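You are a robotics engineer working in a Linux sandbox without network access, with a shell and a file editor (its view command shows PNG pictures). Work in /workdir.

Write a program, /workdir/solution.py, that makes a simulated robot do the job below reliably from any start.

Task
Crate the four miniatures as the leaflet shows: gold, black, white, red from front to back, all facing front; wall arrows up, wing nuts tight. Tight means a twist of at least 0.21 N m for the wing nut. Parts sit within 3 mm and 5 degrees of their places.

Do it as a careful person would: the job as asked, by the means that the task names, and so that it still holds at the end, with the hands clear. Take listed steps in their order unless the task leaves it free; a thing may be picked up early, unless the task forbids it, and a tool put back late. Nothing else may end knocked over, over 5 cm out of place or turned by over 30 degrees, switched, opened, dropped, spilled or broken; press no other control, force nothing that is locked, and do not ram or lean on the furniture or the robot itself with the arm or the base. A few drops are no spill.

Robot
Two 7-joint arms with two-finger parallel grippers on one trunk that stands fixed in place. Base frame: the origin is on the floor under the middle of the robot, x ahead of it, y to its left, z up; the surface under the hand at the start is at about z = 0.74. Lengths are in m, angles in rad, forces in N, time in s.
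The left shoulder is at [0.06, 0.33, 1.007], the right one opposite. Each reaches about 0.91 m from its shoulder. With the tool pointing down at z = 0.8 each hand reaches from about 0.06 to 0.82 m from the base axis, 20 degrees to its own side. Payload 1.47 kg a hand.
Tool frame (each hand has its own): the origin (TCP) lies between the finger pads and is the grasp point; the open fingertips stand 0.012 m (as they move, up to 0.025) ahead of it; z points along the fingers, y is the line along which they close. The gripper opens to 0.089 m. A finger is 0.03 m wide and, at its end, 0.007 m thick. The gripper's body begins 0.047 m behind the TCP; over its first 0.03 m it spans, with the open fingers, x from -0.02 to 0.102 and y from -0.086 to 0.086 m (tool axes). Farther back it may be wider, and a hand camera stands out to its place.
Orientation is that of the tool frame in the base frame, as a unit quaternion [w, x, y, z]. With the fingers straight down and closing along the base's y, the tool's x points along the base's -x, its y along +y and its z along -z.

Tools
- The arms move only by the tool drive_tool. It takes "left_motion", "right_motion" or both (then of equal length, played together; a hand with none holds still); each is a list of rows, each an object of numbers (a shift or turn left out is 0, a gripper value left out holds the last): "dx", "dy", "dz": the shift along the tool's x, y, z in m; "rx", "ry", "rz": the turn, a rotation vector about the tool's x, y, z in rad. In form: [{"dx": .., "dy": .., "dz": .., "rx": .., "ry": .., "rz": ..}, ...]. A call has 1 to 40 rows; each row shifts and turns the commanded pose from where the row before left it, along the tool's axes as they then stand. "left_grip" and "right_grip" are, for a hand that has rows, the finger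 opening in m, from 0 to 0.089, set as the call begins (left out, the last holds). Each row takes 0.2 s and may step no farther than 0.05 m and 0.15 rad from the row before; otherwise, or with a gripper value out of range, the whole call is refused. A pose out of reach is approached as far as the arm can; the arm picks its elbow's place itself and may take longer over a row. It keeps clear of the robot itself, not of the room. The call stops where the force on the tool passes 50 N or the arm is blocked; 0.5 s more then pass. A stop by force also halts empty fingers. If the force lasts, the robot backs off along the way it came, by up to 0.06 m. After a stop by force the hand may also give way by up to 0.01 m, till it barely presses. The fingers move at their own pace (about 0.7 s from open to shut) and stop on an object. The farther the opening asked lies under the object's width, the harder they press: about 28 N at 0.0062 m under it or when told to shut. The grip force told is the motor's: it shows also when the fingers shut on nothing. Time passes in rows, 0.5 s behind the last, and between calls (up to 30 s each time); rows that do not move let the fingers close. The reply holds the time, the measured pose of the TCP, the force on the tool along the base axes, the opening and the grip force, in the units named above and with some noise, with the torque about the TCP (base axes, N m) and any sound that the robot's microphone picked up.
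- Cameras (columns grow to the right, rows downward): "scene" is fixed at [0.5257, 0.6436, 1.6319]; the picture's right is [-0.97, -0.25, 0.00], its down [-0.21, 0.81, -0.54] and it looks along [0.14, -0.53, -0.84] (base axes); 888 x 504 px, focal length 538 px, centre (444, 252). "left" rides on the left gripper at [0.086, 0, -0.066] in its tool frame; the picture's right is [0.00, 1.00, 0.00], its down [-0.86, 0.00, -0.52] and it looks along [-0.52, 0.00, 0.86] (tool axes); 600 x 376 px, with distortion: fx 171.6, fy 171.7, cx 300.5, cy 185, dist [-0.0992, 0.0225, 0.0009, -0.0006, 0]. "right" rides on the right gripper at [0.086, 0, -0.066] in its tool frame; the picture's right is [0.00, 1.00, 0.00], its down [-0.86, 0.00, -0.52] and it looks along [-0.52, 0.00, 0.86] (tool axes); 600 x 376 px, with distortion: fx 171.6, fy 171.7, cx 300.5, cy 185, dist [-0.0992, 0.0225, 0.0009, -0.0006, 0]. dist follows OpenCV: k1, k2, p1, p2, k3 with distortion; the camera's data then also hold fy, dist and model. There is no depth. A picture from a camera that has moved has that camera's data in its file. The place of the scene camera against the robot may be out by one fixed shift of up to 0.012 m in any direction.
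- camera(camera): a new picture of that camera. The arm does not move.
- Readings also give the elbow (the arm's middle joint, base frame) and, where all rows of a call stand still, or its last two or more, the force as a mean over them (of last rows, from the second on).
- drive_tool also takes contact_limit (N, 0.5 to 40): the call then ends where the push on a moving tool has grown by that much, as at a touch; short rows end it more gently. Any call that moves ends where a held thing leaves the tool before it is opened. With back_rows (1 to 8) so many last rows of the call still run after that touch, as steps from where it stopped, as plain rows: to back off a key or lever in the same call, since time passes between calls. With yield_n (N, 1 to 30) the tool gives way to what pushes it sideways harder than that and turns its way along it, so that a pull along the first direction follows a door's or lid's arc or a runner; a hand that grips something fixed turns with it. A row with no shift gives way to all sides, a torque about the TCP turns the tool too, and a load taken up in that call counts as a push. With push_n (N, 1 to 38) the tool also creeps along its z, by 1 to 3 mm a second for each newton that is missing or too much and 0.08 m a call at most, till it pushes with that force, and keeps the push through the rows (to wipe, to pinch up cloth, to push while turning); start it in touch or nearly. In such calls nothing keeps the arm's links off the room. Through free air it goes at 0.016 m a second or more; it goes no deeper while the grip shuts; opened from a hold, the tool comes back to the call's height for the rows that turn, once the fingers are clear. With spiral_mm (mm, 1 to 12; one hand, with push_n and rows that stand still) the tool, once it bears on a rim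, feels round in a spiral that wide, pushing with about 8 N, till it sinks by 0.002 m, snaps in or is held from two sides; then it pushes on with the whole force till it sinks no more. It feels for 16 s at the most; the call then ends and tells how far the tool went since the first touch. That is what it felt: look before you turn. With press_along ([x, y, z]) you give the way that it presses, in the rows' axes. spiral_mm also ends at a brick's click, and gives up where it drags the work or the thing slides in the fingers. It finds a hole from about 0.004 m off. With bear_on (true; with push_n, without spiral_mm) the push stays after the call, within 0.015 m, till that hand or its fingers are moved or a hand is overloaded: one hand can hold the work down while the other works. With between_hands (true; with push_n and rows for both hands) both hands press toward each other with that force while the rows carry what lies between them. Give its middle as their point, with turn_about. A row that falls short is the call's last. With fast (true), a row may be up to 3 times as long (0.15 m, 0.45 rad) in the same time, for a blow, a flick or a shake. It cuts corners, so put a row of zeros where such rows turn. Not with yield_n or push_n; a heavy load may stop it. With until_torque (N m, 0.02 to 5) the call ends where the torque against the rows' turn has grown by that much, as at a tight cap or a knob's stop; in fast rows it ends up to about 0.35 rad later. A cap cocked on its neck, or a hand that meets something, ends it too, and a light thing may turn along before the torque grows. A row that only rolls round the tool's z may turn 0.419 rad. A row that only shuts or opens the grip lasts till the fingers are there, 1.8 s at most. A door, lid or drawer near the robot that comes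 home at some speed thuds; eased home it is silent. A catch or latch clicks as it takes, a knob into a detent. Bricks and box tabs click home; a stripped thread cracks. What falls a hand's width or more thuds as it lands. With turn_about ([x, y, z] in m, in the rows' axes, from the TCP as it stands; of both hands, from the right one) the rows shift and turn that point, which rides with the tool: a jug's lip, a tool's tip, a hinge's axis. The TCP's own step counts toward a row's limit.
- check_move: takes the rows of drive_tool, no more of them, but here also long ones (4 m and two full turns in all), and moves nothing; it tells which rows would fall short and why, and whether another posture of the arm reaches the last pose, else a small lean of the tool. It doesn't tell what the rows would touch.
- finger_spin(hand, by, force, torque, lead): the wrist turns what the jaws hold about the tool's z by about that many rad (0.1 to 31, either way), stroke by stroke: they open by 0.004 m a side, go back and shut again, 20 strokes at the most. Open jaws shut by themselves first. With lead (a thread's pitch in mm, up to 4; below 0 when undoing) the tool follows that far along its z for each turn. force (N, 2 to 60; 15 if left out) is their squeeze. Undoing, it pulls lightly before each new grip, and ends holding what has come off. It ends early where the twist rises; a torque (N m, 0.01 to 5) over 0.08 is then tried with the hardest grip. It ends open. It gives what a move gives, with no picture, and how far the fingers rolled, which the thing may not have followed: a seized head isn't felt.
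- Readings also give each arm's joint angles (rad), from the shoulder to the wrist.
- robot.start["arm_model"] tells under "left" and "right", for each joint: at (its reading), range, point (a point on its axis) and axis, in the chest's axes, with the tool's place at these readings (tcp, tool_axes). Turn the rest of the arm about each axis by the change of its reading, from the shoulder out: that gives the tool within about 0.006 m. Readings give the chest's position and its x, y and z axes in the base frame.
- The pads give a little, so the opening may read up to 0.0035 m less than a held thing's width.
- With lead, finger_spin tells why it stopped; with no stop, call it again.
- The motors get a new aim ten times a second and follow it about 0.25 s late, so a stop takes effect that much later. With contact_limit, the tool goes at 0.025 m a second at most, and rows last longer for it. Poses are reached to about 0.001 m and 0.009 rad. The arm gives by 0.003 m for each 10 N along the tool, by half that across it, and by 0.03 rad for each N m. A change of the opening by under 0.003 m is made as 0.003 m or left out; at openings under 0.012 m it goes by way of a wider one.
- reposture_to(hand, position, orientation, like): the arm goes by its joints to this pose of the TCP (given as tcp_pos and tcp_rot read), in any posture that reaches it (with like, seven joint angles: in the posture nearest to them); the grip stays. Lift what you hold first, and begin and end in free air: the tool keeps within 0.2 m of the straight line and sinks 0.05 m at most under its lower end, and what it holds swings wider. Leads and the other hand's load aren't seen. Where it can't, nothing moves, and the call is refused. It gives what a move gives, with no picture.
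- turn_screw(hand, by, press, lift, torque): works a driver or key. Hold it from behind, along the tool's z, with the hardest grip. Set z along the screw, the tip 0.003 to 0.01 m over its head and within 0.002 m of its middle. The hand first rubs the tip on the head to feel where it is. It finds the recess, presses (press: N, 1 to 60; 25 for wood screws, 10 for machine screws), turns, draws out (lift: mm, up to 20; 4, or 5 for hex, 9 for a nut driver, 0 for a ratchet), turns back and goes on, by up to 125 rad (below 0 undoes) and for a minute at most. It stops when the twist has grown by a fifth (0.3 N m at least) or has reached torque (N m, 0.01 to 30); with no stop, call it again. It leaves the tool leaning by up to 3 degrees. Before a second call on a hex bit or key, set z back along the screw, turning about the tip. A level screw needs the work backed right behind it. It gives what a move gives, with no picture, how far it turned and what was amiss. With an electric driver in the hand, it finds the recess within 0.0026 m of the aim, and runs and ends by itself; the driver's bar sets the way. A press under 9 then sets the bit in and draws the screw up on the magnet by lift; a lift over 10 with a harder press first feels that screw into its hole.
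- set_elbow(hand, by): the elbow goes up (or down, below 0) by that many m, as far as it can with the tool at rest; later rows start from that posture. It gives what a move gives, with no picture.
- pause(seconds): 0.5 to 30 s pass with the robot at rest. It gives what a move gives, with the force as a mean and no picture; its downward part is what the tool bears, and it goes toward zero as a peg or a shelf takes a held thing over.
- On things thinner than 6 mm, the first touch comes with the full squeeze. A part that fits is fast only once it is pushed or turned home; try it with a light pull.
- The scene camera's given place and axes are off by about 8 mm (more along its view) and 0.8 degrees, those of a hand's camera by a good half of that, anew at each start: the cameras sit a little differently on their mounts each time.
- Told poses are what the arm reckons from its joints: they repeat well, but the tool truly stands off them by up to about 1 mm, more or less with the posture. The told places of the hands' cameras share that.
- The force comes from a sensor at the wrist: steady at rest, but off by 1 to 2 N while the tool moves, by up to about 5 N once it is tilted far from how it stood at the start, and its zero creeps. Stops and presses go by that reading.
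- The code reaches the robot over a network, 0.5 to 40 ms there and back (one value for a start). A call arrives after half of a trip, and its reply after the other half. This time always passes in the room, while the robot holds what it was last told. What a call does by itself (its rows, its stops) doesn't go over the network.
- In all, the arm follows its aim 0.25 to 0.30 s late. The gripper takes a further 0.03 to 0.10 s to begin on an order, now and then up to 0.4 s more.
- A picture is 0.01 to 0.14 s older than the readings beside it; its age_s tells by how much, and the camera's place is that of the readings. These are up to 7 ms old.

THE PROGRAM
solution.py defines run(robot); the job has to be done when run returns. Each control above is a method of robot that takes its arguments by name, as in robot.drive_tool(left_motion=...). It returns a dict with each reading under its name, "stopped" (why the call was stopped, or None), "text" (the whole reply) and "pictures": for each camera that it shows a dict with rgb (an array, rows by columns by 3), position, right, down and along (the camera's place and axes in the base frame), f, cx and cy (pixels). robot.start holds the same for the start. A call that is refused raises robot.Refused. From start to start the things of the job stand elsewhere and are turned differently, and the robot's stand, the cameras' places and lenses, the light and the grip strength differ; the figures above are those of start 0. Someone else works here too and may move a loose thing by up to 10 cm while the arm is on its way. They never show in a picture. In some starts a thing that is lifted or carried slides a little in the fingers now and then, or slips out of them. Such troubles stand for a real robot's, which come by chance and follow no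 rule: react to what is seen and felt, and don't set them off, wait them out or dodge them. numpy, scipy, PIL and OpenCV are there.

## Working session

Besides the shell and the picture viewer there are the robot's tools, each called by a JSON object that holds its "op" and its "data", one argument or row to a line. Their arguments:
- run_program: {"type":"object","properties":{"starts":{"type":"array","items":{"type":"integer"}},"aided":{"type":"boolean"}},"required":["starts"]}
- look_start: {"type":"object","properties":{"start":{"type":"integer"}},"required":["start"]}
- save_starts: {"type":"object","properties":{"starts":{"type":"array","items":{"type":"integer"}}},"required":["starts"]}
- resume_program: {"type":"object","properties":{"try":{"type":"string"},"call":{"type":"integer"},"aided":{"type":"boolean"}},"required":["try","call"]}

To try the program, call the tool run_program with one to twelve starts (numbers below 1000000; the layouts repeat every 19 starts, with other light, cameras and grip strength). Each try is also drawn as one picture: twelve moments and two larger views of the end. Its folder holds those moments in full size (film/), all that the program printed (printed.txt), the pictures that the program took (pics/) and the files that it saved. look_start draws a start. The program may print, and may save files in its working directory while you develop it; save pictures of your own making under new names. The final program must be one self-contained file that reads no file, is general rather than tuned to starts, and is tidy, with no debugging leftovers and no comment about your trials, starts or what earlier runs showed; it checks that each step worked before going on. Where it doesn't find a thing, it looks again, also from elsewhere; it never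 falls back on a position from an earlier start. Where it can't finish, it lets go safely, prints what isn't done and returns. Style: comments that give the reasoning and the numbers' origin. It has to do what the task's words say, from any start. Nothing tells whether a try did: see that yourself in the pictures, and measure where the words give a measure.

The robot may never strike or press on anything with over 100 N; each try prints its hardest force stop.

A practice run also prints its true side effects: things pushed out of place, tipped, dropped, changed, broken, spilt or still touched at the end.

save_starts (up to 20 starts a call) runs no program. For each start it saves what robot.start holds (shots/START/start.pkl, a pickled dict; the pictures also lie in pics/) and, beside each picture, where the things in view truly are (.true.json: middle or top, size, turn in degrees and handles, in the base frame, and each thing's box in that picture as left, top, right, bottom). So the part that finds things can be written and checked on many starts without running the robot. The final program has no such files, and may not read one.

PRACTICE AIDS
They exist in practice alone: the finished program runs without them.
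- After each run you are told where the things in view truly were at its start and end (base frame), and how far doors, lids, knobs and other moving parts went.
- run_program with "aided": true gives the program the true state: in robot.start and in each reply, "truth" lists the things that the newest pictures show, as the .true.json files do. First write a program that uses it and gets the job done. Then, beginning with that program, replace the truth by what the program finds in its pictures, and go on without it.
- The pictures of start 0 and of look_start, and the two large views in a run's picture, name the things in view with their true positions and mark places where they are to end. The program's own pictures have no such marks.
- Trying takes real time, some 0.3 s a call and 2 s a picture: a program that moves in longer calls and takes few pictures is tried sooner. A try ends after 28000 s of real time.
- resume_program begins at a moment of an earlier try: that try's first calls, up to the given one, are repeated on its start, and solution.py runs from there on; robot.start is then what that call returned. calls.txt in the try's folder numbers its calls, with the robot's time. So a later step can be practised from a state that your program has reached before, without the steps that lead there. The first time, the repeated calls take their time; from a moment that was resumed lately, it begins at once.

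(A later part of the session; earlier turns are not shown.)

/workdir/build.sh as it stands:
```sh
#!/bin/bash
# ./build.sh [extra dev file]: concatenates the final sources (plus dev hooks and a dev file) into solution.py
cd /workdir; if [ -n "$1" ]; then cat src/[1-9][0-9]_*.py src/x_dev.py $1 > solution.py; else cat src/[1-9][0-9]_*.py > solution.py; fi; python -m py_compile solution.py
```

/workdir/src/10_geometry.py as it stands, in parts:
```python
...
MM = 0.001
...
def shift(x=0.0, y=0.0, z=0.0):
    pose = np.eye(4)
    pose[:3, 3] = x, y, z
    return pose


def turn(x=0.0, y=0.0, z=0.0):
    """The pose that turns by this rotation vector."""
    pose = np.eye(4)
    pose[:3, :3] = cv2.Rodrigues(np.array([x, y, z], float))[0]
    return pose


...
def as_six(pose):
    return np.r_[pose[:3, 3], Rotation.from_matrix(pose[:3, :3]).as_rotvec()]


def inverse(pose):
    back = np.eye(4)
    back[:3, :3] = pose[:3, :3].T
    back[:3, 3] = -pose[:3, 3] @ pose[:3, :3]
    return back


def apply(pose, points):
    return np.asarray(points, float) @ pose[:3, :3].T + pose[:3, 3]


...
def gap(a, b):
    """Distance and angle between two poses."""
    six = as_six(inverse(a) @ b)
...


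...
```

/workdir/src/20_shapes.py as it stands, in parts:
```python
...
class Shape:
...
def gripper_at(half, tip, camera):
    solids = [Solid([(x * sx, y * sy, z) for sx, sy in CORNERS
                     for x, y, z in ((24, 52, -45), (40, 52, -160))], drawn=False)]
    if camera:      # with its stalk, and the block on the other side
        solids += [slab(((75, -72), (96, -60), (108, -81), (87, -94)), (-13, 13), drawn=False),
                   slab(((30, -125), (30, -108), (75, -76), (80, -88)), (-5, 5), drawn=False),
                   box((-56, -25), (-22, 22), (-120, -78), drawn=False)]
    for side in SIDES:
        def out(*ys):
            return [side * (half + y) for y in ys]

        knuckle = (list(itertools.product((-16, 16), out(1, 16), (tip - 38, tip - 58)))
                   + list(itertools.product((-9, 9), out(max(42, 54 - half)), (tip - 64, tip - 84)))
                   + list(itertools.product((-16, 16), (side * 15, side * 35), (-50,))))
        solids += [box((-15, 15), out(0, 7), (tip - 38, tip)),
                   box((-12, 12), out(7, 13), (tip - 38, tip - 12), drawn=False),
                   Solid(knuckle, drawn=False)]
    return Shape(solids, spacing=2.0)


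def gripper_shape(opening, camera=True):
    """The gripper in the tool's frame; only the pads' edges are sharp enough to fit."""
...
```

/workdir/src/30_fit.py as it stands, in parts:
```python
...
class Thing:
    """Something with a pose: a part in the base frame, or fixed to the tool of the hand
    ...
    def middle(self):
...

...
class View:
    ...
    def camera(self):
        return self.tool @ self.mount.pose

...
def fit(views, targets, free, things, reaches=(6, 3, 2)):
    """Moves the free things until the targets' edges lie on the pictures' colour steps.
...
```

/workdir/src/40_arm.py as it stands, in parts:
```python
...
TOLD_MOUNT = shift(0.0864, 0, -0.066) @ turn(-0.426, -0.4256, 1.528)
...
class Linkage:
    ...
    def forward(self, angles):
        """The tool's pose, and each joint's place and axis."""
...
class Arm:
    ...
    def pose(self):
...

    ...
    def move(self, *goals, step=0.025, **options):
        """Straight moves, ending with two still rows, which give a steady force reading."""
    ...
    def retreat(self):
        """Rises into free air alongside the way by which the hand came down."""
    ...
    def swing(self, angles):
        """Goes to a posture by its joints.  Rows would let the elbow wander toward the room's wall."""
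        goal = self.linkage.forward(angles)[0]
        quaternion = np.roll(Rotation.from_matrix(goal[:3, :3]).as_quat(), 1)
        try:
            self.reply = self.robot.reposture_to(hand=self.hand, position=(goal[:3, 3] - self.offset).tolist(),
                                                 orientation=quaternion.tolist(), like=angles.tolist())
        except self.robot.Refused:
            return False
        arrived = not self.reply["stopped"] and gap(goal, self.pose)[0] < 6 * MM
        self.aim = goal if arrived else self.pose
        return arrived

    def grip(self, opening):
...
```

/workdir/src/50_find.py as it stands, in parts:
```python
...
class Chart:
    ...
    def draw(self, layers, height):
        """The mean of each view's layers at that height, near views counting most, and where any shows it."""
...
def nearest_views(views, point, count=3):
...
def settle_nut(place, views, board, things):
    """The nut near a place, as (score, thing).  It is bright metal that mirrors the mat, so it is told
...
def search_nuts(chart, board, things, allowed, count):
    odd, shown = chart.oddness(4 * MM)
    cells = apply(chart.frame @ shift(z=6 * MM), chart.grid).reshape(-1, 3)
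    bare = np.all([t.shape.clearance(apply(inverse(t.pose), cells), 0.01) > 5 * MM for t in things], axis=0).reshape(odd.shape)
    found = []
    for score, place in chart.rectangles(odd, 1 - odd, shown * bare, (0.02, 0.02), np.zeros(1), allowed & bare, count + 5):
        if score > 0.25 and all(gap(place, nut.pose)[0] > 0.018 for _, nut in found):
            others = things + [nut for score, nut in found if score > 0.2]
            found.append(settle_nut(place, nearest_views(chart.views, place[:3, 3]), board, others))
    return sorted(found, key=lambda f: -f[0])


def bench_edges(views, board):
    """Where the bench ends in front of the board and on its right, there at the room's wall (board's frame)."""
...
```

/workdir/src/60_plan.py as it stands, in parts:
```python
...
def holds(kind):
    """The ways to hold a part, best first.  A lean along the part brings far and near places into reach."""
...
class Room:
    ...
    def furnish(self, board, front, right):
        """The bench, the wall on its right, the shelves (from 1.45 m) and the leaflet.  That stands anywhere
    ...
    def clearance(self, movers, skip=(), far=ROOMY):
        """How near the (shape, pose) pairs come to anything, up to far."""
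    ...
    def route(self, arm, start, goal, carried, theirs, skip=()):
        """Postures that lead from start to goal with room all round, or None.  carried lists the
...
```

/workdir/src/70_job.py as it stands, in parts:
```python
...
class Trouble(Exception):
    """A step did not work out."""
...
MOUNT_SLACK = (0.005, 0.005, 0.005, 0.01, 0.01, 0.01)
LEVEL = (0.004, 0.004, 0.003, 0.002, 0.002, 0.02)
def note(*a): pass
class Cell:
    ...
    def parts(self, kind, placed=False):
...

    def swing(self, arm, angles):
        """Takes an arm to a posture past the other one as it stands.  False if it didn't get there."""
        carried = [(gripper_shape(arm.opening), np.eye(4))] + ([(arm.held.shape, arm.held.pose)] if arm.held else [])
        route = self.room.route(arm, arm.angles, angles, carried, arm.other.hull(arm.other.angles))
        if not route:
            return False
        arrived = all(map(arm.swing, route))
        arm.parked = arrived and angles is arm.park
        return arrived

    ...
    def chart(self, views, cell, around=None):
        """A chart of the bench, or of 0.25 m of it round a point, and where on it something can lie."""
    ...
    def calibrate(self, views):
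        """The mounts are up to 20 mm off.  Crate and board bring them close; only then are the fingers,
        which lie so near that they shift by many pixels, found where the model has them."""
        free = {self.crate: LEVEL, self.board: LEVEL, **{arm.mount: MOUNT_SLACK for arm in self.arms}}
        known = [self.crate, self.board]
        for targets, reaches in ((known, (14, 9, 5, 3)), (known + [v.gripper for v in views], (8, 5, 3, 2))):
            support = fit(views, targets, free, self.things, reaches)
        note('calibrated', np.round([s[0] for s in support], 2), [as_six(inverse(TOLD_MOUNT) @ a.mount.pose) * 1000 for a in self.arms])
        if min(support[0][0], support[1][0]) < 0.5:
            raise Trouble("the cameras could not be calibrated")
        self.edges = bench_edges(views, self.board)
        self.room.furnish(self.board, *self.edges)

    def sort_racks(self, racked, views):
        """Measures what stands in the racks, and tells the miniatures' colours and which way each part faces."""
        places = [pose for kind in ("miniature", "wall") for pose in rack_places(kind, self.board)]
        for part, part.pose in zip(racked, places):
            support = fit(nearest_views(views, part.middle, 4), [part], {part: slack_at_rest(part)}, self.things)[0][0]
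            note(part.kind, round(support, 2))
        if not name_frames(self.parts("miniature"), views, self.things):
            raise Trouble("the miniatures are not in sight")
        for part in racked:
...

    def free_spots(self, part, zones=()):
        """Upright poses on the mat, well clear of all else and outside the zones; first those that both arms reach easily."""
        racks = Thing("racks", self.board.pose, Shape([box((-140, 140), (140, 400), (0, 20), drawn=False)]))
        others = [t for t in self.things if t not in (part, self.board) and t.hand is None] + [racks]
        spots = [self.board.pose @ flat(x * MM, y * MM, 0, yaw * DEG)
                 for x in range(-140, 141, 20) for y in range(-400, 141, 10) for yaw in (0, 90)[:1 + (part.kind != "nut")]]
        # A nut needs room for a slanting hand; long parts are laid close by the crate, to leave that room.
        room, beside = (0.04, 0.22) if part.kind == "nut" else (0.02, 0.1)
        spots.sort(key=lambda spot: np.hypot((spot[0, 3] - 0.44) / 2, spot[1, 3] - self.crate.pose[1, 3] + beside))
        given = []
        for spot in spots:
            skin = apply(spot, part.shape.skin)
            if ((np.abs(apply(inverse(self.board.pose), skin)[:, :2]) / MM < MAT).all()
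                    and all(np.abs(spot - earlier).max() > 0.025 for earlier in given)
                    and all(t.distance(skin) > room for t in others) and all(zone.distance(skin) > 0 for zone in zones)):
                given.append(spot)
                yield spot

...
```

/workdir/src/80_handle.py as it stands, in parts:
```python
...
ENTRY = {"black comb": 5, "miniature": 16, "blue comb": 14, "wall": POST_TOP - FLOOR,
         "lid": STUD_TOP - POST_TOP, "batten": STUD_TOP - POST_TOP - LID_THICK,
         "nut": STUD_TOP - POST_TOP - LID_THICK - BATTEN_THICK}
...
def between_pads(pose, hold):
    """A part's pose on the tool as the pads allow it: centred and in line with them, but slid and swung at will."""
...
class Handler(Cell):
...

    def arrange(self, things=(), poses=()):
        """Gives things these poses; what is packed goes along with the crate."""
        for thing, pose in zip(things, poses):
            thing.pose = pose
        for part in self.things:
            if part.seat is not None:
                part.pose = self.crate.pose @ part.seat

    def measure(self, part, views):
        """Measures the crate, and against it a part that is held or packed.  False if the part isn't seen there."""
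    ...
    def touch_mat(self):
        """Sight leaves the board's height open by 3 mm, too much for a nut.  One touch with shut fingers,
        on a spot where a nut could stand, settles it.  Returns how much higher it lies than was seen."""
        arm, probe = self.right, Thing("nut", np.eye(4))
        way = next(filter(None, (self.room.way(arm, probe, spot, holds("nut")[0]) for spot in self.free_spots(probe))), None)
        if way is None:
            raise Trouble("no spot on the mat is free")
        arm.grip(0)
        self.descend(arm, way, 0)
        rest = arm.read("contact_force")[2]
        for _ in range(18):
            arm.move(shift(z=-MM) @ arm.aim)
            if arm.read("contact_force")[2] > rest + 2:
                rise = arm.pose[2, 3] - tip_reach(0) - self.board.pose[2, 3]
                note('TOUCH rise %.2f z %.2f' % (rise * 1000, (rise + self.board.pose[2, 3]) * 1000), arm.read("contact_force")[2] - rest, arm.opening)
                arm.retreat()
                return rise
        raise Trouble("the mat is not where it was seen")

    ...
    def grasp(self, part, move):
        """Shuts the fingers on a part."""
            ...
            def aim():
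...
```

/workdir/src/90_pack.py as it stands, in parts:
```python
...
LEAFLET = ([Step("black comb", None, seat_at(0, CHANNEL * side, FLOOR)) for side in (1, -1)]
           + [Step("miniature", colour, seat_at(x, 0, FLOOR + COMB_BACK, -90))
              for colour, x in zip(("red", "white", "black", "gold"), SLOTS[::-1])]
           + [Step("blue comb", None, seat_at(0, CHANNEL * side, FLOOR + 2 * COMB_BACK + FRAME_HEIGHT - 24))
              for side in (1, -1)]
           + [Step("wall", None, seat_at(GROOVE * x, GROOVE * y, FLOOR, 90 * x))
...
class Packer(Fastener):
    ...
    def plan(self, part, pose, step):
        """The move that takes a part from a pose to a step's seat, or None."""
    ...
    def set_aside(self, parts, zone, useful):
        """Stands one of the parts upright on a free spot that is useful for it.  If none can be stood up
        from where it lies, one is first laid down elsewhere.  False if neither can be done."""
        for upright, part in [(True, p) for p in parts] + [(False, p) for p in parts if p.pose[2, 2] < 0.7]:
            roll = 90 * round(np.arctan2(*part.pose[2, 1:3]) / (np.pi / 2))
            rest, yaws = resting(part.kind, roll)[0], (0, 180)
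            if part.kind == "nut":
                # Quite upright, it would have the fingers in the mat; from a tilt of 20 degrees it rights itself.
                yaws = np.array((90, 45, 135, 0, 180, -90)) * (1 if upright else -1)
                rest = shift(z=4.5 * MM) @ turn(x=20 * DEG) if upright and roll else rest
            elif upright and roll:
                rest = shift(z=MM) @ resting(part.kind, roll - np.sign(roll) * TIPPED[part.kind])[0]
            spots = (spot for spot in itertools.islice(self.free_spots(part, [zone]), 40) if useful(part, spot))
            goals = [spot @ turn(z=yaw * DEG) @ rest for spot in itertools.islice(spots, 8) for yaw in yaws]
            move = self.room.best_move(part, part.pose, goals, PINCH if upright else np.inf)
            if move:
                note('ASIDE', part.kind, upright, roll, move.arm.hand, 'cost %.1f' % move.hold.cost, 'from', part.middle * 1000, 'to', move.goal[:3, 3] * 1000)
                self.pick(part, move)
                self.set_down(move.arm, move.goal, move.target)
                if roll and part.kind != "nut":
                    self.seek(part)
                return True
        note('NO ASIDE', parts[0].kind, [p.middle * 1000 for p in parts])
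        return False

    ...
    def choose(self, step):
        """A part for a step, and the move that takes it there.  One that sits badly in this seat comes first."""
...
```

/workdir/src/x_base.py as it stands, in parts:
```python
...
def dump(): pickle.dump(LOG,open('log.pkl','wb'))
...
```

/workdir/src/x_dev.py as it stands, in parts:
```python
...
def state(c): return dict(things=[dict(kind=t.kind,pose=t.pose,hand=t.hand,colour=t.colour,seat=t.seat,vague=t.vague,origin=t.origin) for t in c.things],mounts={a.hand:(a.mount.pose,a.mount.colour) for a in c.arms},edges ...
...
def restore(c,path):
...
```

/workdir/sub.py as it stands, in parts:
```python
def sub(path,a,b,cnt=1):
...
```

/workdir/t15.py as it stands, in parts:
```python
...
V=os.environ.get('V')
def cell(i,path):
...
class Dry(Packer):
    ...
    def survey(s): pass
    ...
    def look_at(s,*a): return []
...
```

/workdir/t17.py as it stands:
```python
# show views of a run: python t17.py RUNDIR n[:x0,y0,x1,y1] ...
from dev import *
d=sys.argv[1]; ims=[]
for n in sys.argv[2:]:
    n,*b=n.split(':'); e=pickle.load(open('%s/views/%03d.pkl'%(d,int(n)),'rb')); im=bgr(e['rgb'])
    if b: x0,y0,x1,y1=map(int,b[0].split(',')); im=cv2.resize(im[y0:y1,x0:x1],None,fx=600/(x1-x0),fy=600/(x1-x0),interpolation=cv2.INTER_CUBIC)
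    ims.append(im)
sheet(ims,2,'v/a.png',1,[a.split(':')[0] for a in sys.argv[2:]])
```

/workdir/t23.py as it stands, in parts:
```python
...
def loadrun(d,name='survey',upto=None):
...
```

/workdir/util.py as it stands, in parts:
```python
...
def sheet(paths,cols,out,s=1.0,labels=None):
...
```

View /workdir/v/a.png

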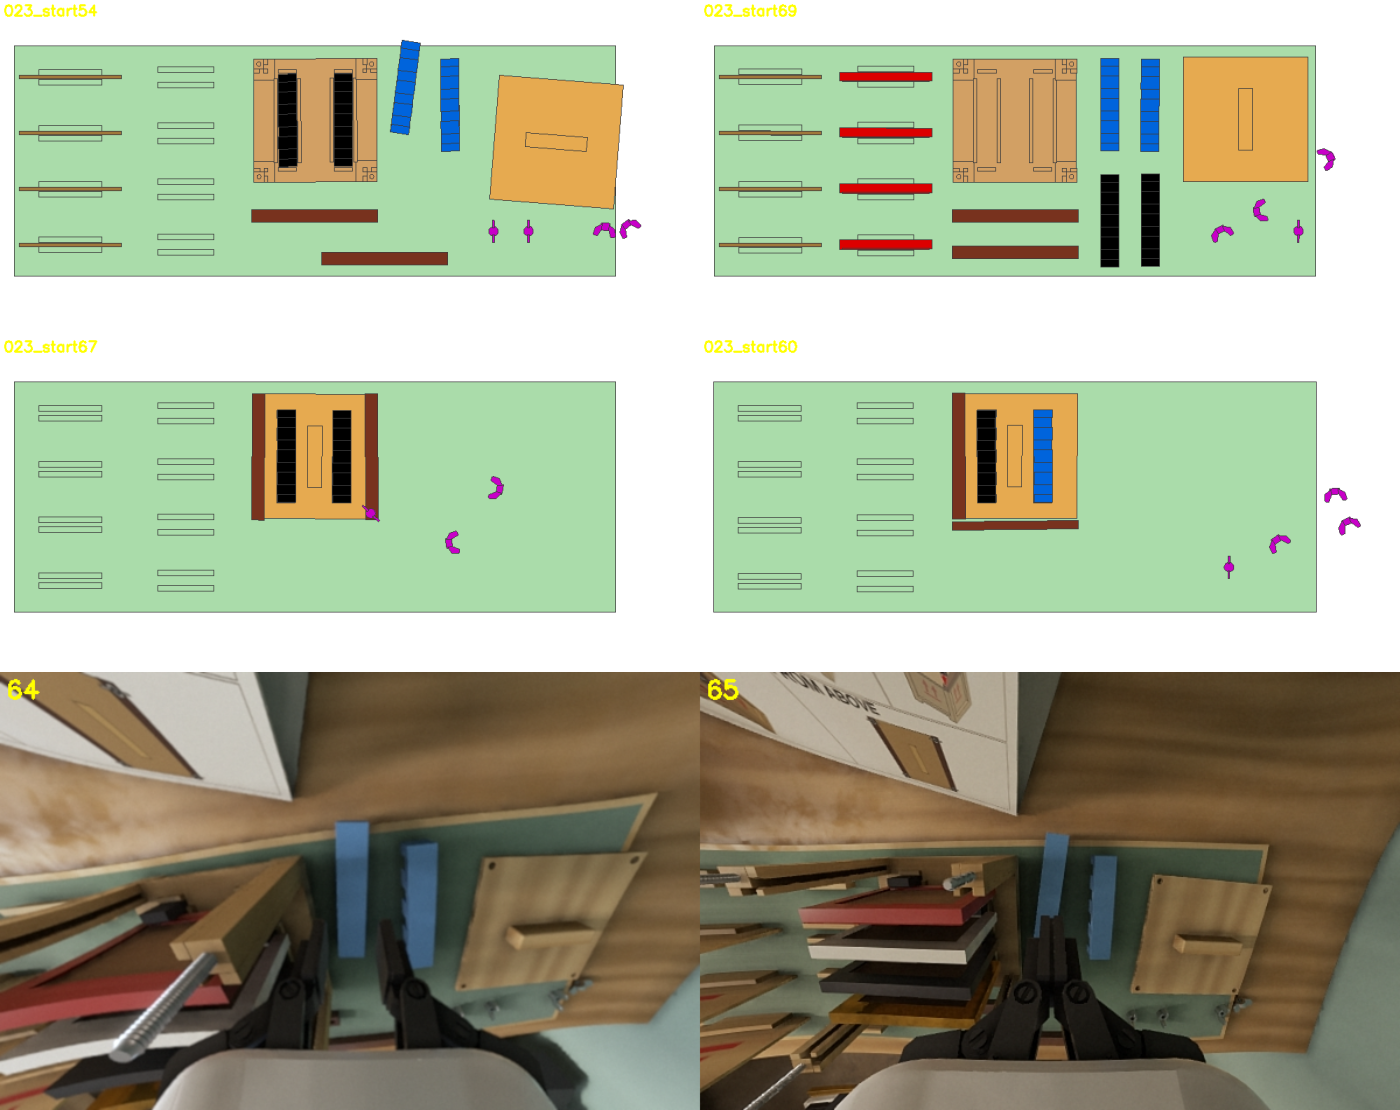

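```bash
cd /workdir; grep -nE " 100[0-9]\.[0-9] s| 132[5-9]\.[0-9] s| 133[0-6]\.[0-9] s" runs/023_start67/calls.txt | cut -d: -f2 | tr '\n' ';'; echo; grep -B3 -E "down .*stopped" runs/023_start65/log.txt | cut -c1-150 | head; cat > t27.py <<'E'
from t23 import *
for d,name,n,six in (('runs/023_start54','step5',64,[7.4,.34,-39.12]),('runs/023_start54','step6',76,[6,-.43,-34.79]),('runs/023_start54','step6',81,[6.09,-.95,-33.71])):
    s,M,T,view=loadrun(d,name); v=view(n); C=[t for t in T if t.kind=='crate'][0]
    comb=min([t for t in T if t.kind=='blue comb' and t.seat is None],key=lambda t:np.linalg.norm(t.middle-(.6816,-.044,.761)))
    h=min(holds('blue comb'),key=lambda h:gap(shift(z=.06)@comb.pose@h.pose,v.tool)[0]+gap(comb.pose@h.pose,v.tool)[1]*.1)
    tool=comb.pose@h.pose@shift(*np.array(six)*MM); print(v.hand,gap(shift(z=.06)@comb.pose@h.pose,v.tool),v.gripper.shape is gripper_shape(.031,False))
    for nm,p in (('stud top',(80.5,-80.5,163)),('post',(68,-88,134)),('post2',(68,-68,134)),('red',(54,-66,122)),('red2',(41,-66,122)),('white',(22,-66,122))): print('  ',nm,apply(inverse(tool)@C.pose,np.array(p)*MM)*1e3)
E
python t27.py
```

```text
517 1000.3 s drive_tool;518 1002.3 s drive_tool;519 1004.4 s drive_tool;520 1007.0 s drive_tool;521 1009.7 s drive_tool;674 1325.9 s drive_tool;675 1328.1 s drive_tool;676 1330.7 s drive_tool;677 1333.3 s drive_tool;678 1335.9 s drive_tool;
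 515.8 cpu 47.7 SAVE step5
 515.8 cpu 47.8 MOVE blue comb None right cost 0.0 lean 0 open 0.040 0.040 11 6 from [507.38 -99.68 760.25]
 531.4 cpu 47.9    confirm 0.89 133 [-0.17  0.56  0.31 -0.09 -0.03 -1.02] views 69
 534.7 cpu 48.0    down [  1.43  -0.3  -34.34   4.09   3.97  -1.99] [-0.3  0.1 -0.4] stopped in row 4 (right hand): the force on the tool changed by a
left (np.float64(0.001697417024597403), np.float64(0.003812231685435585)) False
   stud top [ 44.75 -49.89 -74.22]
   post [ 28.41 -41.3  -47.52]
   post2 [ 25.96 -61.13 -48.26]
   red [  9.95 -61.52 -38.91]
   red2 [ -2.75 -59.86 -41.13]
   white [-21.32 -57.45 -44.37]
right (np.float64(0.0013244611541878236), np.float64(0.005092812735346692)) False
   stud top [ 45.85 -54.26 -76.24]
   post [ 29.55 -44.65 -49.87]
   post2 [ 27.04 -64.49 -49.88]
   red [ 11.03 -64.48 -40.52]
   red2 [ -1.67 -62.87 -42.79]
   white [-20.23 -60.52 -46.11]
right (np.float64(0.0009857611728705676), np.float64(0.005278223546147018)) False
   stud top [ 45.76 -53.74 -77.32]
   post [ 29.46 -44.13 -50.95]
   post2 [ 26.95 -63.97 -50.96]
   red [ 10.94 -63.96 -41.6 ]
   red2 [ -1.76 -62.35 -43.87]
   white [-20.32 -60.   -47.19]
```

```bash
cd /workdir; cat > t27.py <<'E'
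from t23 import *
for d,name,n,six in (('runs/023_start65','step5',69,[1.43,-.3,-34.34]),):
    s,M,T,view=loadrun(d,name); v=view(n); C=[t for t in T if t.kind=='crate'][0]
    comb=min([t for t in T if t.kind=='blue comb' and t.seat is None],key=lambda t:np.linalg.norm(t.middle-(.507,-.0997,.761)))
    h=min(holds('blue comb'),key=lambda h:gap(shift(z=.06)@comb.pose@h.pose,v.tool)[0]+gap(comb.pose@h.pose,v.tool)[1]*.1)
    tool=comb.pose@h.pose@shift(*np.array(six)*MM); print(v.hand,gap(shift(z=.06)@comb.pose@h.pose,v.tool),v.gripper.shape is gripper_shape(.031,False))
    for nm,p in (('stud top',(80.5,-80.5,163)),('post',(68,-88,134)),('post2',(68,-68,134)),('red',(54,-66,122)),('red2',(41,-66,122)),('white',(22,-66,122)),('white2',(10,-66,122))): print('  ',nm,apply(inverse(tool)@C.pose,np.array(p)*MM)*1e3)
    g=gripper_shape(.04); print(min(((g.clearance(apply(inverse(tool)@t.pose,t.shape.skin)).min()*1e3,t.kind) for t in T if t is not comb)))
E
python t27.py;  python t17.py runs/023_start65 69 70; grep -A12 "^ 534.7" runs/023_start65/log.txt | cut -c1-140 | tail -9
```

```text
right (np.float64(0.0008275423467639327), np.float64(0.004487666448959974)) False
   stud top [ 57.34 -54.17 -86.7 ]
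   post [ 44.86 -46.6  -57.72]
   post2 [ 44.87 -66.6  -57.66]
   red [ 30.88 -68.58 -45.65]
   red2 [ 17.88 -68.6  -45.64]
   white [ -1.12 -68.61 -45.63]
   white2 [-13.12 -68.62 -45.62]
(np.float64(5.897263709821757), 'miniature')
 560.0 cpu 49.3    confirm 0.91 133 [ 0.13  0.47  0.1  -0.64 -0.26 -2.13] views 74
 566.4 cpu 49.3    down [ 0.05  0.01  0.43 -1.41  1.68  0.71] [-0.2  0.4 -0.2] None q3 -0.02
 567.5 cpu 49.3    shut 16.3 [-0.6 -0.2  2.8] 27.7
 579.3 cpu 49.4    watch True [-0.16  0.04  0.03]
 579.3 cpu 49.7    crate 0.69 2552 0 [-0.38  0.71 -0.18  0.13  0.17  0.45] views [75, 76]
 579.3 cpu 50.0     blue comb 0.77 267 [-0.06 -0.27  0.94 -1.98 -4.59 -1.41]
 584.9 cpu 50.3    crate 0.68 2327 0 [-0.2  -0.14  0.08 -0.08 -0.43  0.46] views [77, 78]
 584.9 cpu 50.6     blue comb 0.82 270 [-0.12 -0.15  1.12  0.08 -2.96 -2.04]
 592.8 cpu 50.6    stop [ 0.64  0.57 -0.13] [0.1 0.1 0.8]
```

View /workdir/v/a.png

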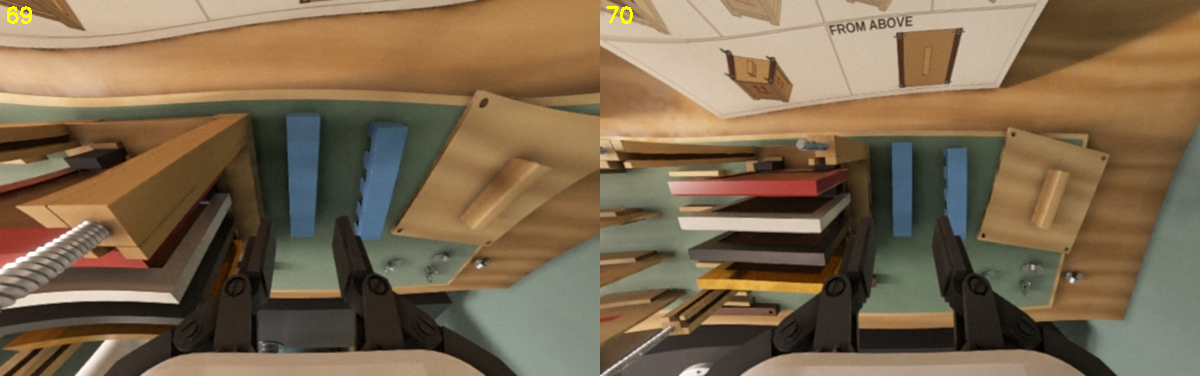

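```bash
cd /workdir; cat t15.py | head -40; cat > t27.py <<'E'
from t23 import *
d='runs/023_start57'; s,M,T,view=loadrun(d,'end'); V=[view(n) for n in range(2,s['n'])]
B,C=[[t for t in T if t.kind==k][0] for k in('board','crate')]
print(as_six(inverse(B.pose)@C.pose)*1e3, as_six(B.pose)*1e3)
sheet([draw(V[k],[C,B],T,1) for k in (5,6,8,9)],2,'v/a.png',1,list('abcd'))
E
python t27.py
```

```text
# offline planning test: t15.py RUNDIR... (uses survey.pkl)
from t14 import *
exec(open('src/x_dev.py').read().replace("with open('log.txt','a') as f: print(","print(").replace(",file=f)",")").replace("Arm.view=_v",""))
import dev; dev.note=lambda *a: print(*a) if a[0][0]!=' ' and a[0] not in('SAVE','HOME') and (V or a[0]!='MOVE') else None
V=os.environ.get('V')
def cell(i,path):
    r=R(); r.start=pickle.load(open('shots/%d/start.pkl'%(i%19),'rb')); c=Packer(r); restore(c,path); return c
class Dry(Packer):
    def pick(s,p,m): s.p=p; p.move=m
    def set_down(s,arm,goal,way): s.p.pose=goal if abs(goal[2,2]-.94)>.02 or s.p.kind!='nut' else flat(*goal[:2,3],s.board.pose[2,3],yaw_of(goal))
    def look_closer(s,p): p.vague=False; bed(p,s.board)
    def leave(s,*a): return True
    def survey(s): pass
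    def refine(s,*a): pass
    def touch_mat(s): pass
    def seek(s,p):
        r=90*round(np.arctan2(*p.pose[2,1:3])/(np.pi/2)-.01*np.sign(p.pose[2,1])); p.pose=flat(*p.middle[:2],s.board.pose[2,3],yaw_of(p.pose))@resting(p.kind,r)[0]
    def look_at(s,*a): return []
    def follow_crate(s,*a): pass
    def start_thread(s,*a): pass
    def screw_down(s,p): pass
    def persist(s,f,*a): return f(*a)
    def insert(s,p,m,seat):
        a=m.arm; a.held=p; p.hand=a.hand; p.pose=inverse(m.hold.pose)
        low=a.linkage.solve(m.target.poses[0],m.target.angles); th=np.vstack([a.hull(m.target.angles),a.hull(low)]); pt=apply(m.goal,(0,0,(ENTRY[p.kind]-LET_GO[p.kind])*MM))
        for q in itertools.islice(s.room.watch_postures(a.other,pt,th),4):
            r=s.room.route(a.other,a.other.park,q,[(gripper_shape(.04),np.eye(4))],a.hull(m.target.angles))
            if r: break
        else: print('   NO WATCH',p.kind)
        a.held=p.hand=None; p.seat=seat; s.arrange()
    def drag(s,p,g):
        m=s.room.best_move(p,p.pose,[g@p.seat]); print('   drag',m and (m.arm.hand,m.hold.cost,m.source.opening,len(m.source.poses),len(m.target.poses))); s.arrange([s.crate],[g])
if __name__=='__main__':
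  for d in sys.argv[1:]:
    c=cell(int(d.split('start')[1]),d+'/survey.pkl'); c.__class__=Dry; print('layout',d); t0=time.time()
    for t,k in zip(c.parts('miniature'),('black','red','gold','white')): t.colour=k
    if d[-2:]=='45': c.parts('nut')[3].pose=flat(.5849,-.4033,.74,-1.7)@resting('nut',90)[0]
    for t in c.things:
        if t.kind in GRIPS or t.kind=='crate': bed(t,c.board)
    try: c.pack()
[ 47.73   0.73   0.88  -0.    16.15 -22.92] [578.22  34.69 747.63   0.31  -5.02   0.11]
```

View /workdir/v/a.png

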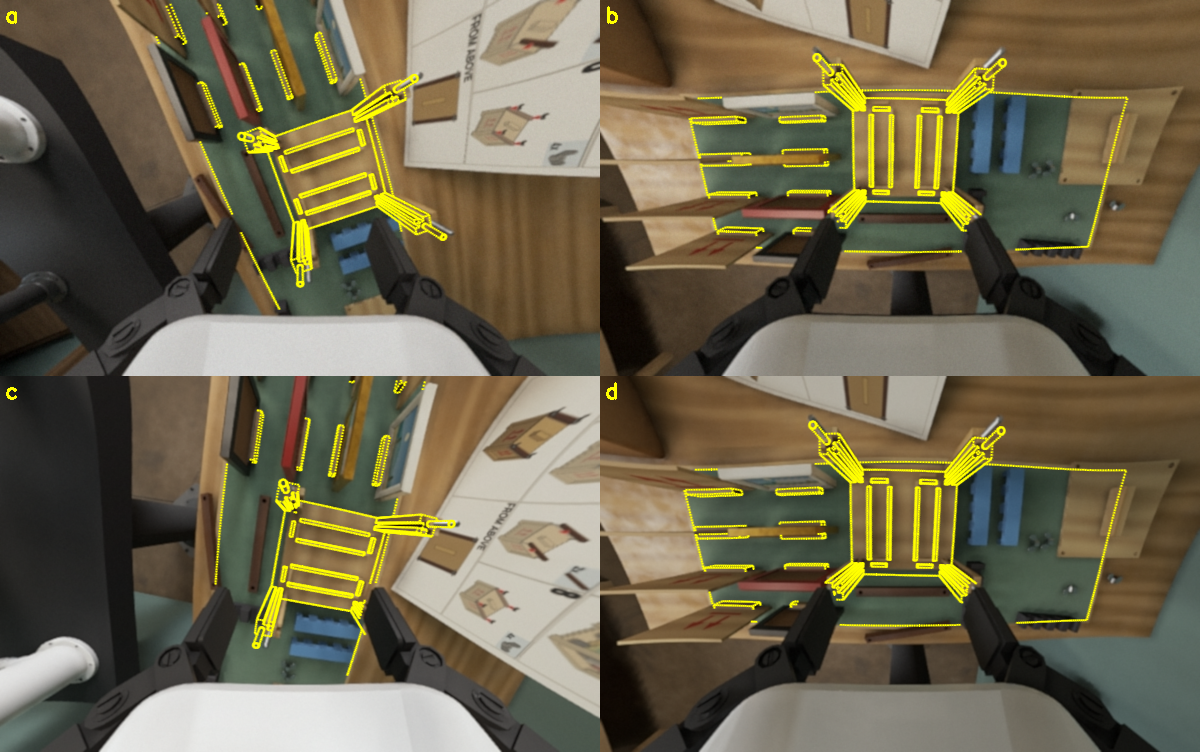

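```bash
cd /workdir; cp -r src bak/src_023; cat sub.py; cat > /tmp/e1.py <<'E'
from sub import sub
sub('20_shapes.py','''+ list(itertools.product((-9, 9), out(max(42, 54 - half)), (tip - 64, tip - 84)))''','''+ list(itertools.product((-10, 10), out(np.clip(88 - half, 42, 51)), (tip - 64, tip - 84)))''')
sub('70_job.py','''        free = {self.crate: LEVEL, self.board: LEVEL, **{arm.mount: MOUNT_SLACK for arm in self.arms}}
        known = [self.crate, self.board]
        for targets, reaches in ((known, (14, 9, 5, 3)), (known + [v.gripper for v in views], (8, 5, 3, 2))):
            support = fit(views, targets, free, self.things, reaches)
        note('calibrated', np.round([s[0] for s in support], 2), [as_six(inverse(TOLD_MOUNT) @ a.mount.pose) * 1000 for a in self.arms])
        if min(support[0][0], support[1][0]) < 0.5:
            raise Trouble("the cameras could not be calibrated")
        self.edges = bench_edges(views, self.board)
        self.room.furnish(self.board, *self.edges)
''','''        free = {self.crate: LEVEL, self.board: LEVEL, **{arm.mount: MOUNT_SLACK for arm in self.arms}}
        known, before, tries = [self.crate, self.board], [thing.pose for thing in free], []
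        # Colour places the crate only within 20 mm.  A true fit finds over 0.65 of its edges, a false one under 0.5.
        for x, y in ((0, 0), (15, 0), (-15, 0), (0, 15), (0, -15), (30, 0), (-30, 0)):
            self.arrange(free, [before[0] @ shift(x * MM, y * MM)] + before[1:])
            for targets, reaches in ((known, (14, 9, 5, 3)), (known + [v.gripper for v in views], (8, 5, 3, 2))):
                support = fit(views, targets, free, self.things, reaches)
            note('calibrated', x, y, np.round([s[0] for s in support[:4]], 2))
            tries.append((min(support[0][0], support[1][0]), [thing.pose for thing in free]))
            if tries[-1][0] > 0.62:
                break
        support, poses = max(tries, key=lambda t: t[0])
        if support < 0.5:
            raise Trouble("the cameras could not be calibrated")
        self.arrange(free, poses)
        self.edges = bench_edges(views, self.board)
        self.room.furnish(self.board, *self.edges)
''')
old='''    def arrange(self, things=(), poses=()):
        """Gives things these poses; what is packed goes along with the crate."""
        for thing, pose in zip(things, poses):
            thing.pose = pose
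        for part in self.things:
            if part.seat is not None:
                part.pose = self.crate.pose @ part.seat

'''
sub('80_handle.py',old,'')
sub('70_job.py','''    def swing(self, arm, angles):
        """Takes an arm to a posture past''',old+'''    def swing(self, arm, angles):
        """Takes an arm to a posture past''')
sub('70_job.py','''    def free_spots(self, part, zones=()):
        """Upright poses on the mat, well clear of all else and outside the zones; first those that both arms reach easily."""''','''    def free_spots(self, part, room, zones=()):
        """Upright poses on the mat, this far clear of all else and outside the zones; first those that both arms reach easily."""''')
sub('70_job.py','''        # A nut needs room for a slanting hand; long parts are laid close by the crate, to leave that room.
        room, beside = (0.04, 0.22) if part.kind == "nut" else (0.02, 0.1)
''','''        # A nut needs room for a slanting hand; long parts are laid close by the crate, to leave that room.
        beside = 0.22 if part.kind == "nut" else 0.1
''')
sub('80_handle.py','self.free_spots(probe)','self.free_spots(probe, 0.012)')
sub('90_pack.py','self.free_spots(part, [zone])','self.free_spots(part, 0.04 if part.kind == "nut" else 0.02, [zone])')
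sub('50_find.py','''        if score > 0.25 and all(gap(place, nut.pose)[0] > 0.018 for _, nut in found):
            others = things + [nut for score, nut in found if score > 0.2]
            found.append(settle_nut(place, nearest_views(chart.views, place[:3, 3]), board, others))''','''        views = nearest_views(chart.views, place[:3, 3])
        if score > 0.25 and views and all(gap(place, nut.pose)[0] > 0.018 for _, nut in found):
            found.append(settle_nut(place, views, board, things + [nut for score, nut in found if score > 0.2]))''')
E
python /tmp/e1.py; cat > t27.py <<'E'
from t15 import *
c=cell(67,'runs/023_start67/step15.pkl'); a=c.right
n=Thing('nut',np.eye(4)); h=[h for h in holds('nut') if h.cost==6][0]; n.pose=inverse(h.pose); a.held=n
A=np.array([ 0.23,0.09,0.05,2.28,-0.01,0.77,-1.13]);Bq=np.array([ 0.85,0.04,0.,2.41,-1.29,1.34,2.43])
print(c.room.route(a,A,Bq,[(gripper_shape(.031),np.eye(4)),(n.shape,n.pose)],c.left.parked_hull))
P=[a.linkage.forward(A+(Bq-A)*s)[0][:3,3] for s in np.linspace(0,1,9)]; print(np.array(P)*1e3); print(a.linkage.range.T)
E
python t27.py
```

```text
def sub(path,a,b,cnt=1):
    path='/workdir/src/'+path; s=open(path).read(); assert s.count(a)>=1,(path,a); open(path,'w').write(s.replace(a,b,cnt))
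[array([ 0.85,  0.04,  0.  ,  2.41, -1.29,  1.34,  2.43])]
[[ 491.99 -206.06  856.01]
 [ 468.24 -203.55  849.4 ]
 [ 450.61 -206.46  847.31]
 [ 440.09 -212.08  850.31]
 [ 436.85 -217.5   858.69]
 [ 440.15 -219.9   872.52]
 [ 448.41 -216.78  891.59]
 [ 459.36 -206.23  915.45]
 [ 470.24 -187.14  943.42]]
[[-3.05 -2.02 -3.05 -0.05 -3.05 -1.66 -3.05]
 [ 3.05  2.06  3.05  3.16  3.05  3.11  3.05]]
```

```bash
cd /workdir; for d in runs/022_* runs/023_*; do awk -v d=${d#runs/} '/MOVE|ASIDE/{m=$0; sub(/.*(MOVE|ASIDE)/,"",m); m=substr(m,1,22)} / shut /{t=$1} /held thing left|left the fingers/{match($0,/row [0-9]+/); print d, m, "dt", $1-t, substr($0,RSTART,RLENGTH), substr($0,index($0,"TROUBLE"),44)}' $d/log.txt; done | cut -c1-130; grep -h -i -E "slip|slid" runs/023_start6[456]/*.txt | head -5; ls runs/023_start64
```

```text
022_start48  batten None right cos dt 4  TROUBLE the batten has left the fingers [Non
022_start51  miniature red left co dt 1.5 row 6 TROUBLE the miniature has left the fingers [
022_start52  batten None left cost dt 3.9 row 8 TROUBLE the batten has left the fingers ['st
023_start56  batten None left cost dt 3.2 row 4 TROUBLE the batten has left the fingers ['st
023_start56  nut None right cost 0 dt 1.6 row 6 TROUBLE the nut has left the fingers [None, 
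023_start60  black comb None right dt 3.6 row 7 TROUBLE the black comb has left the fingers 
023_start60  blue comb None right  dt 6 row 19 TROUBLE the blue comb has left the fingers [
023_start60  batten None right cos dt 15  TROUBLE the batten has left the fingers [Non
023_start64  miniature red left co dt 3.1 row 5 TROUBLE the miniature has left the fingers [
023_start65  miniature black left  dt 1.5 row 6 TROUBLE the miniature has left the fingers [
023_start65  nut True 90 right cos dt 11.7  2275.9 cpu157.0 go failed right [ 0.55 -0.35
023_start65  nut True 90 right cos dt 28.9  TROUBLE the nut has left the fingers [None, 
023_start66  miniature white left  dt 8.4   411.2 cpu 36.4 go failed left [ 0.33  0.72 
023_start66  miniature white left  dt 11.5  TROUBLE the miniature has left the fingers [
023_start67  nut True 90 right cos dt 13.6 row 35 TROUBLE the right hand was stopped on its wa
023_start67  nut True 90 right cos dt 1.8 row 7 TROUBLE the nut has left the fingers [None, 
calls.txt
end.pkl
film
film.png
log.txt
pics
printed.txt
solution.py
step0.pkl
step1.pkl
survey.pkl
views
```

```bash
cd /workdir; cat > /tmp/e2.py <<'E'
from sub import sub
sub('40_arm.py','''        except self.robot.Refused:
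            return False
        arrived''','''        except self.robot.Refused as refusal:
            note('REFUSED', self.angles, angles, refusal)
            # A long swing may stray too far from the straight line for the robot's liking; its halves don't.
            halved = np.abs(angles - self.angles).max() > 0.5
            return halved and self.swing((self.angles + angles) / 2) and self.swing(angles)
        arrived''')
E
python /tmp/e2.py; cat > src/x16.py <<'E'
# drop experiment: states of fallen parts, with views
def drop(c,rng,step,phase,tag,part=None):
    if part is None: part,move=c.choose(step)
    else: move=c.plan(part,part.pose,step)
    arm=move.arm
    c.grasp(part,move); part.origin=part.pose; part.pose=between_pads(inverse(arm.pose)@part.pose,move.hold); arm.held,part.hand,part.seat=part,arm.hand,None
    P=move.source.poses
    if phase=='lift':
        k=rng.integers(3,len(P)); arm.move(*P[1:k+1],step=.015)
    else:
        arm.retreat()
        if phase=='swing':
            r=c.room.route(arm,arm.angles,move.target.angles,[(gripper_shape(arm.opening),np.eye(4)),(part.shape,part.pose)],arm.other.parked_hull)
            arm.swing(arm.angles+(r[0]-arm.angles)*rng.uniform(.25,.8))
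        else:
            c.go(arm,move.target.angles); Q=move.target.poses; k=rng.integers(min(len(Q)-1,2+int(ENTRY[part.kind]/20)),len(Q))
            arm.move(*Q[k:][::-1],step=.015); arm.move(shift(*rng.normal(0,.002,2))@arm.aim@turn(y=rng.normal(0,.04)))
    arm.move(arm.aim@turn(*rng.normal(0,.012,3)))
    dropped=arm.pose@part.pose
    arm.grip(move.hold.width+.0035); arm.move(shift(z=.03)@arm.aim,step=.012)
    arm.held=part.hand=None; part.pose=dropped; c.things.remove(part); arm.exit=[]
    arm.move(shift(z=max(0,.98-arm.aim[2,3]))@arm.aim)
    point=np.r_[part.middle[:2],c.board.pose[2,3]+(.06 if phase=='lift' else .11)]; V=[]
    for off,yaw in (((-.03,0,0),0),((.05,.12,0),-20),((-.14,.1,0),-20),((-.14,-.1,0),20),((.05,-.12,0),20)):
        V+=c.look_at(arm,point+off,.25,yaw)
    s=state(c); s.update(kind=part.kind,colour=part.colour,dropped=dropped,origin=part.origin,views=[v.n for v in V],truth=c.robot.camera(camera=arm.hand).get('truth'),phase=phase)
    pickle.dump(s,open('drop_%s.pkl'%tag,'wb')); note('DROP',tag,part.kind,part.colour,phase,part.middle*1e3,s['views'])
def run(robot):
    c=Packer(robot); note('CELL',c); n=int(os.getcwd().split('start')[1]); rng=np.random.default_rng(n)
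    restore(c,'/workdir/runs/023_start%d/survey.pkl'%n)
    for a in c.arms: a.offset=np.zeros(3); a.aim=a.pose
    def go(f,*a):
        try: f(*a)
        except Exception: note(traceback.format_exc())
    M=sorted(c.parts('miniature'),key=lambda t:t.middle[0]); W=sorted(c.parts('wall'),key=lambda t:t.middle[0])
    ms=lambda t:[s for s in LEAFLET if s.colour==t.colour][0]
    for s in LEAFLET[:2]: go(c.persist,c.install,s)
    # some plates are packed first, so that racks are partly empty
    order=list(rng.permutation(4))
    for k in order[:n%3]: go(c.persist,c.install,ms(M[k]))
    w=W[rng.integers(4)]; go(drop,c,rng,LEAFLET[8],'lift','a',w)
    m=M[order[n%3]]; go(drop,c,rng,ms(m),['lift','lift','swing','lift','over'][n%5],'b',m)
    note('SAVE','end')
E
./build.sh src/x16.py
```

```text
(no output)
```

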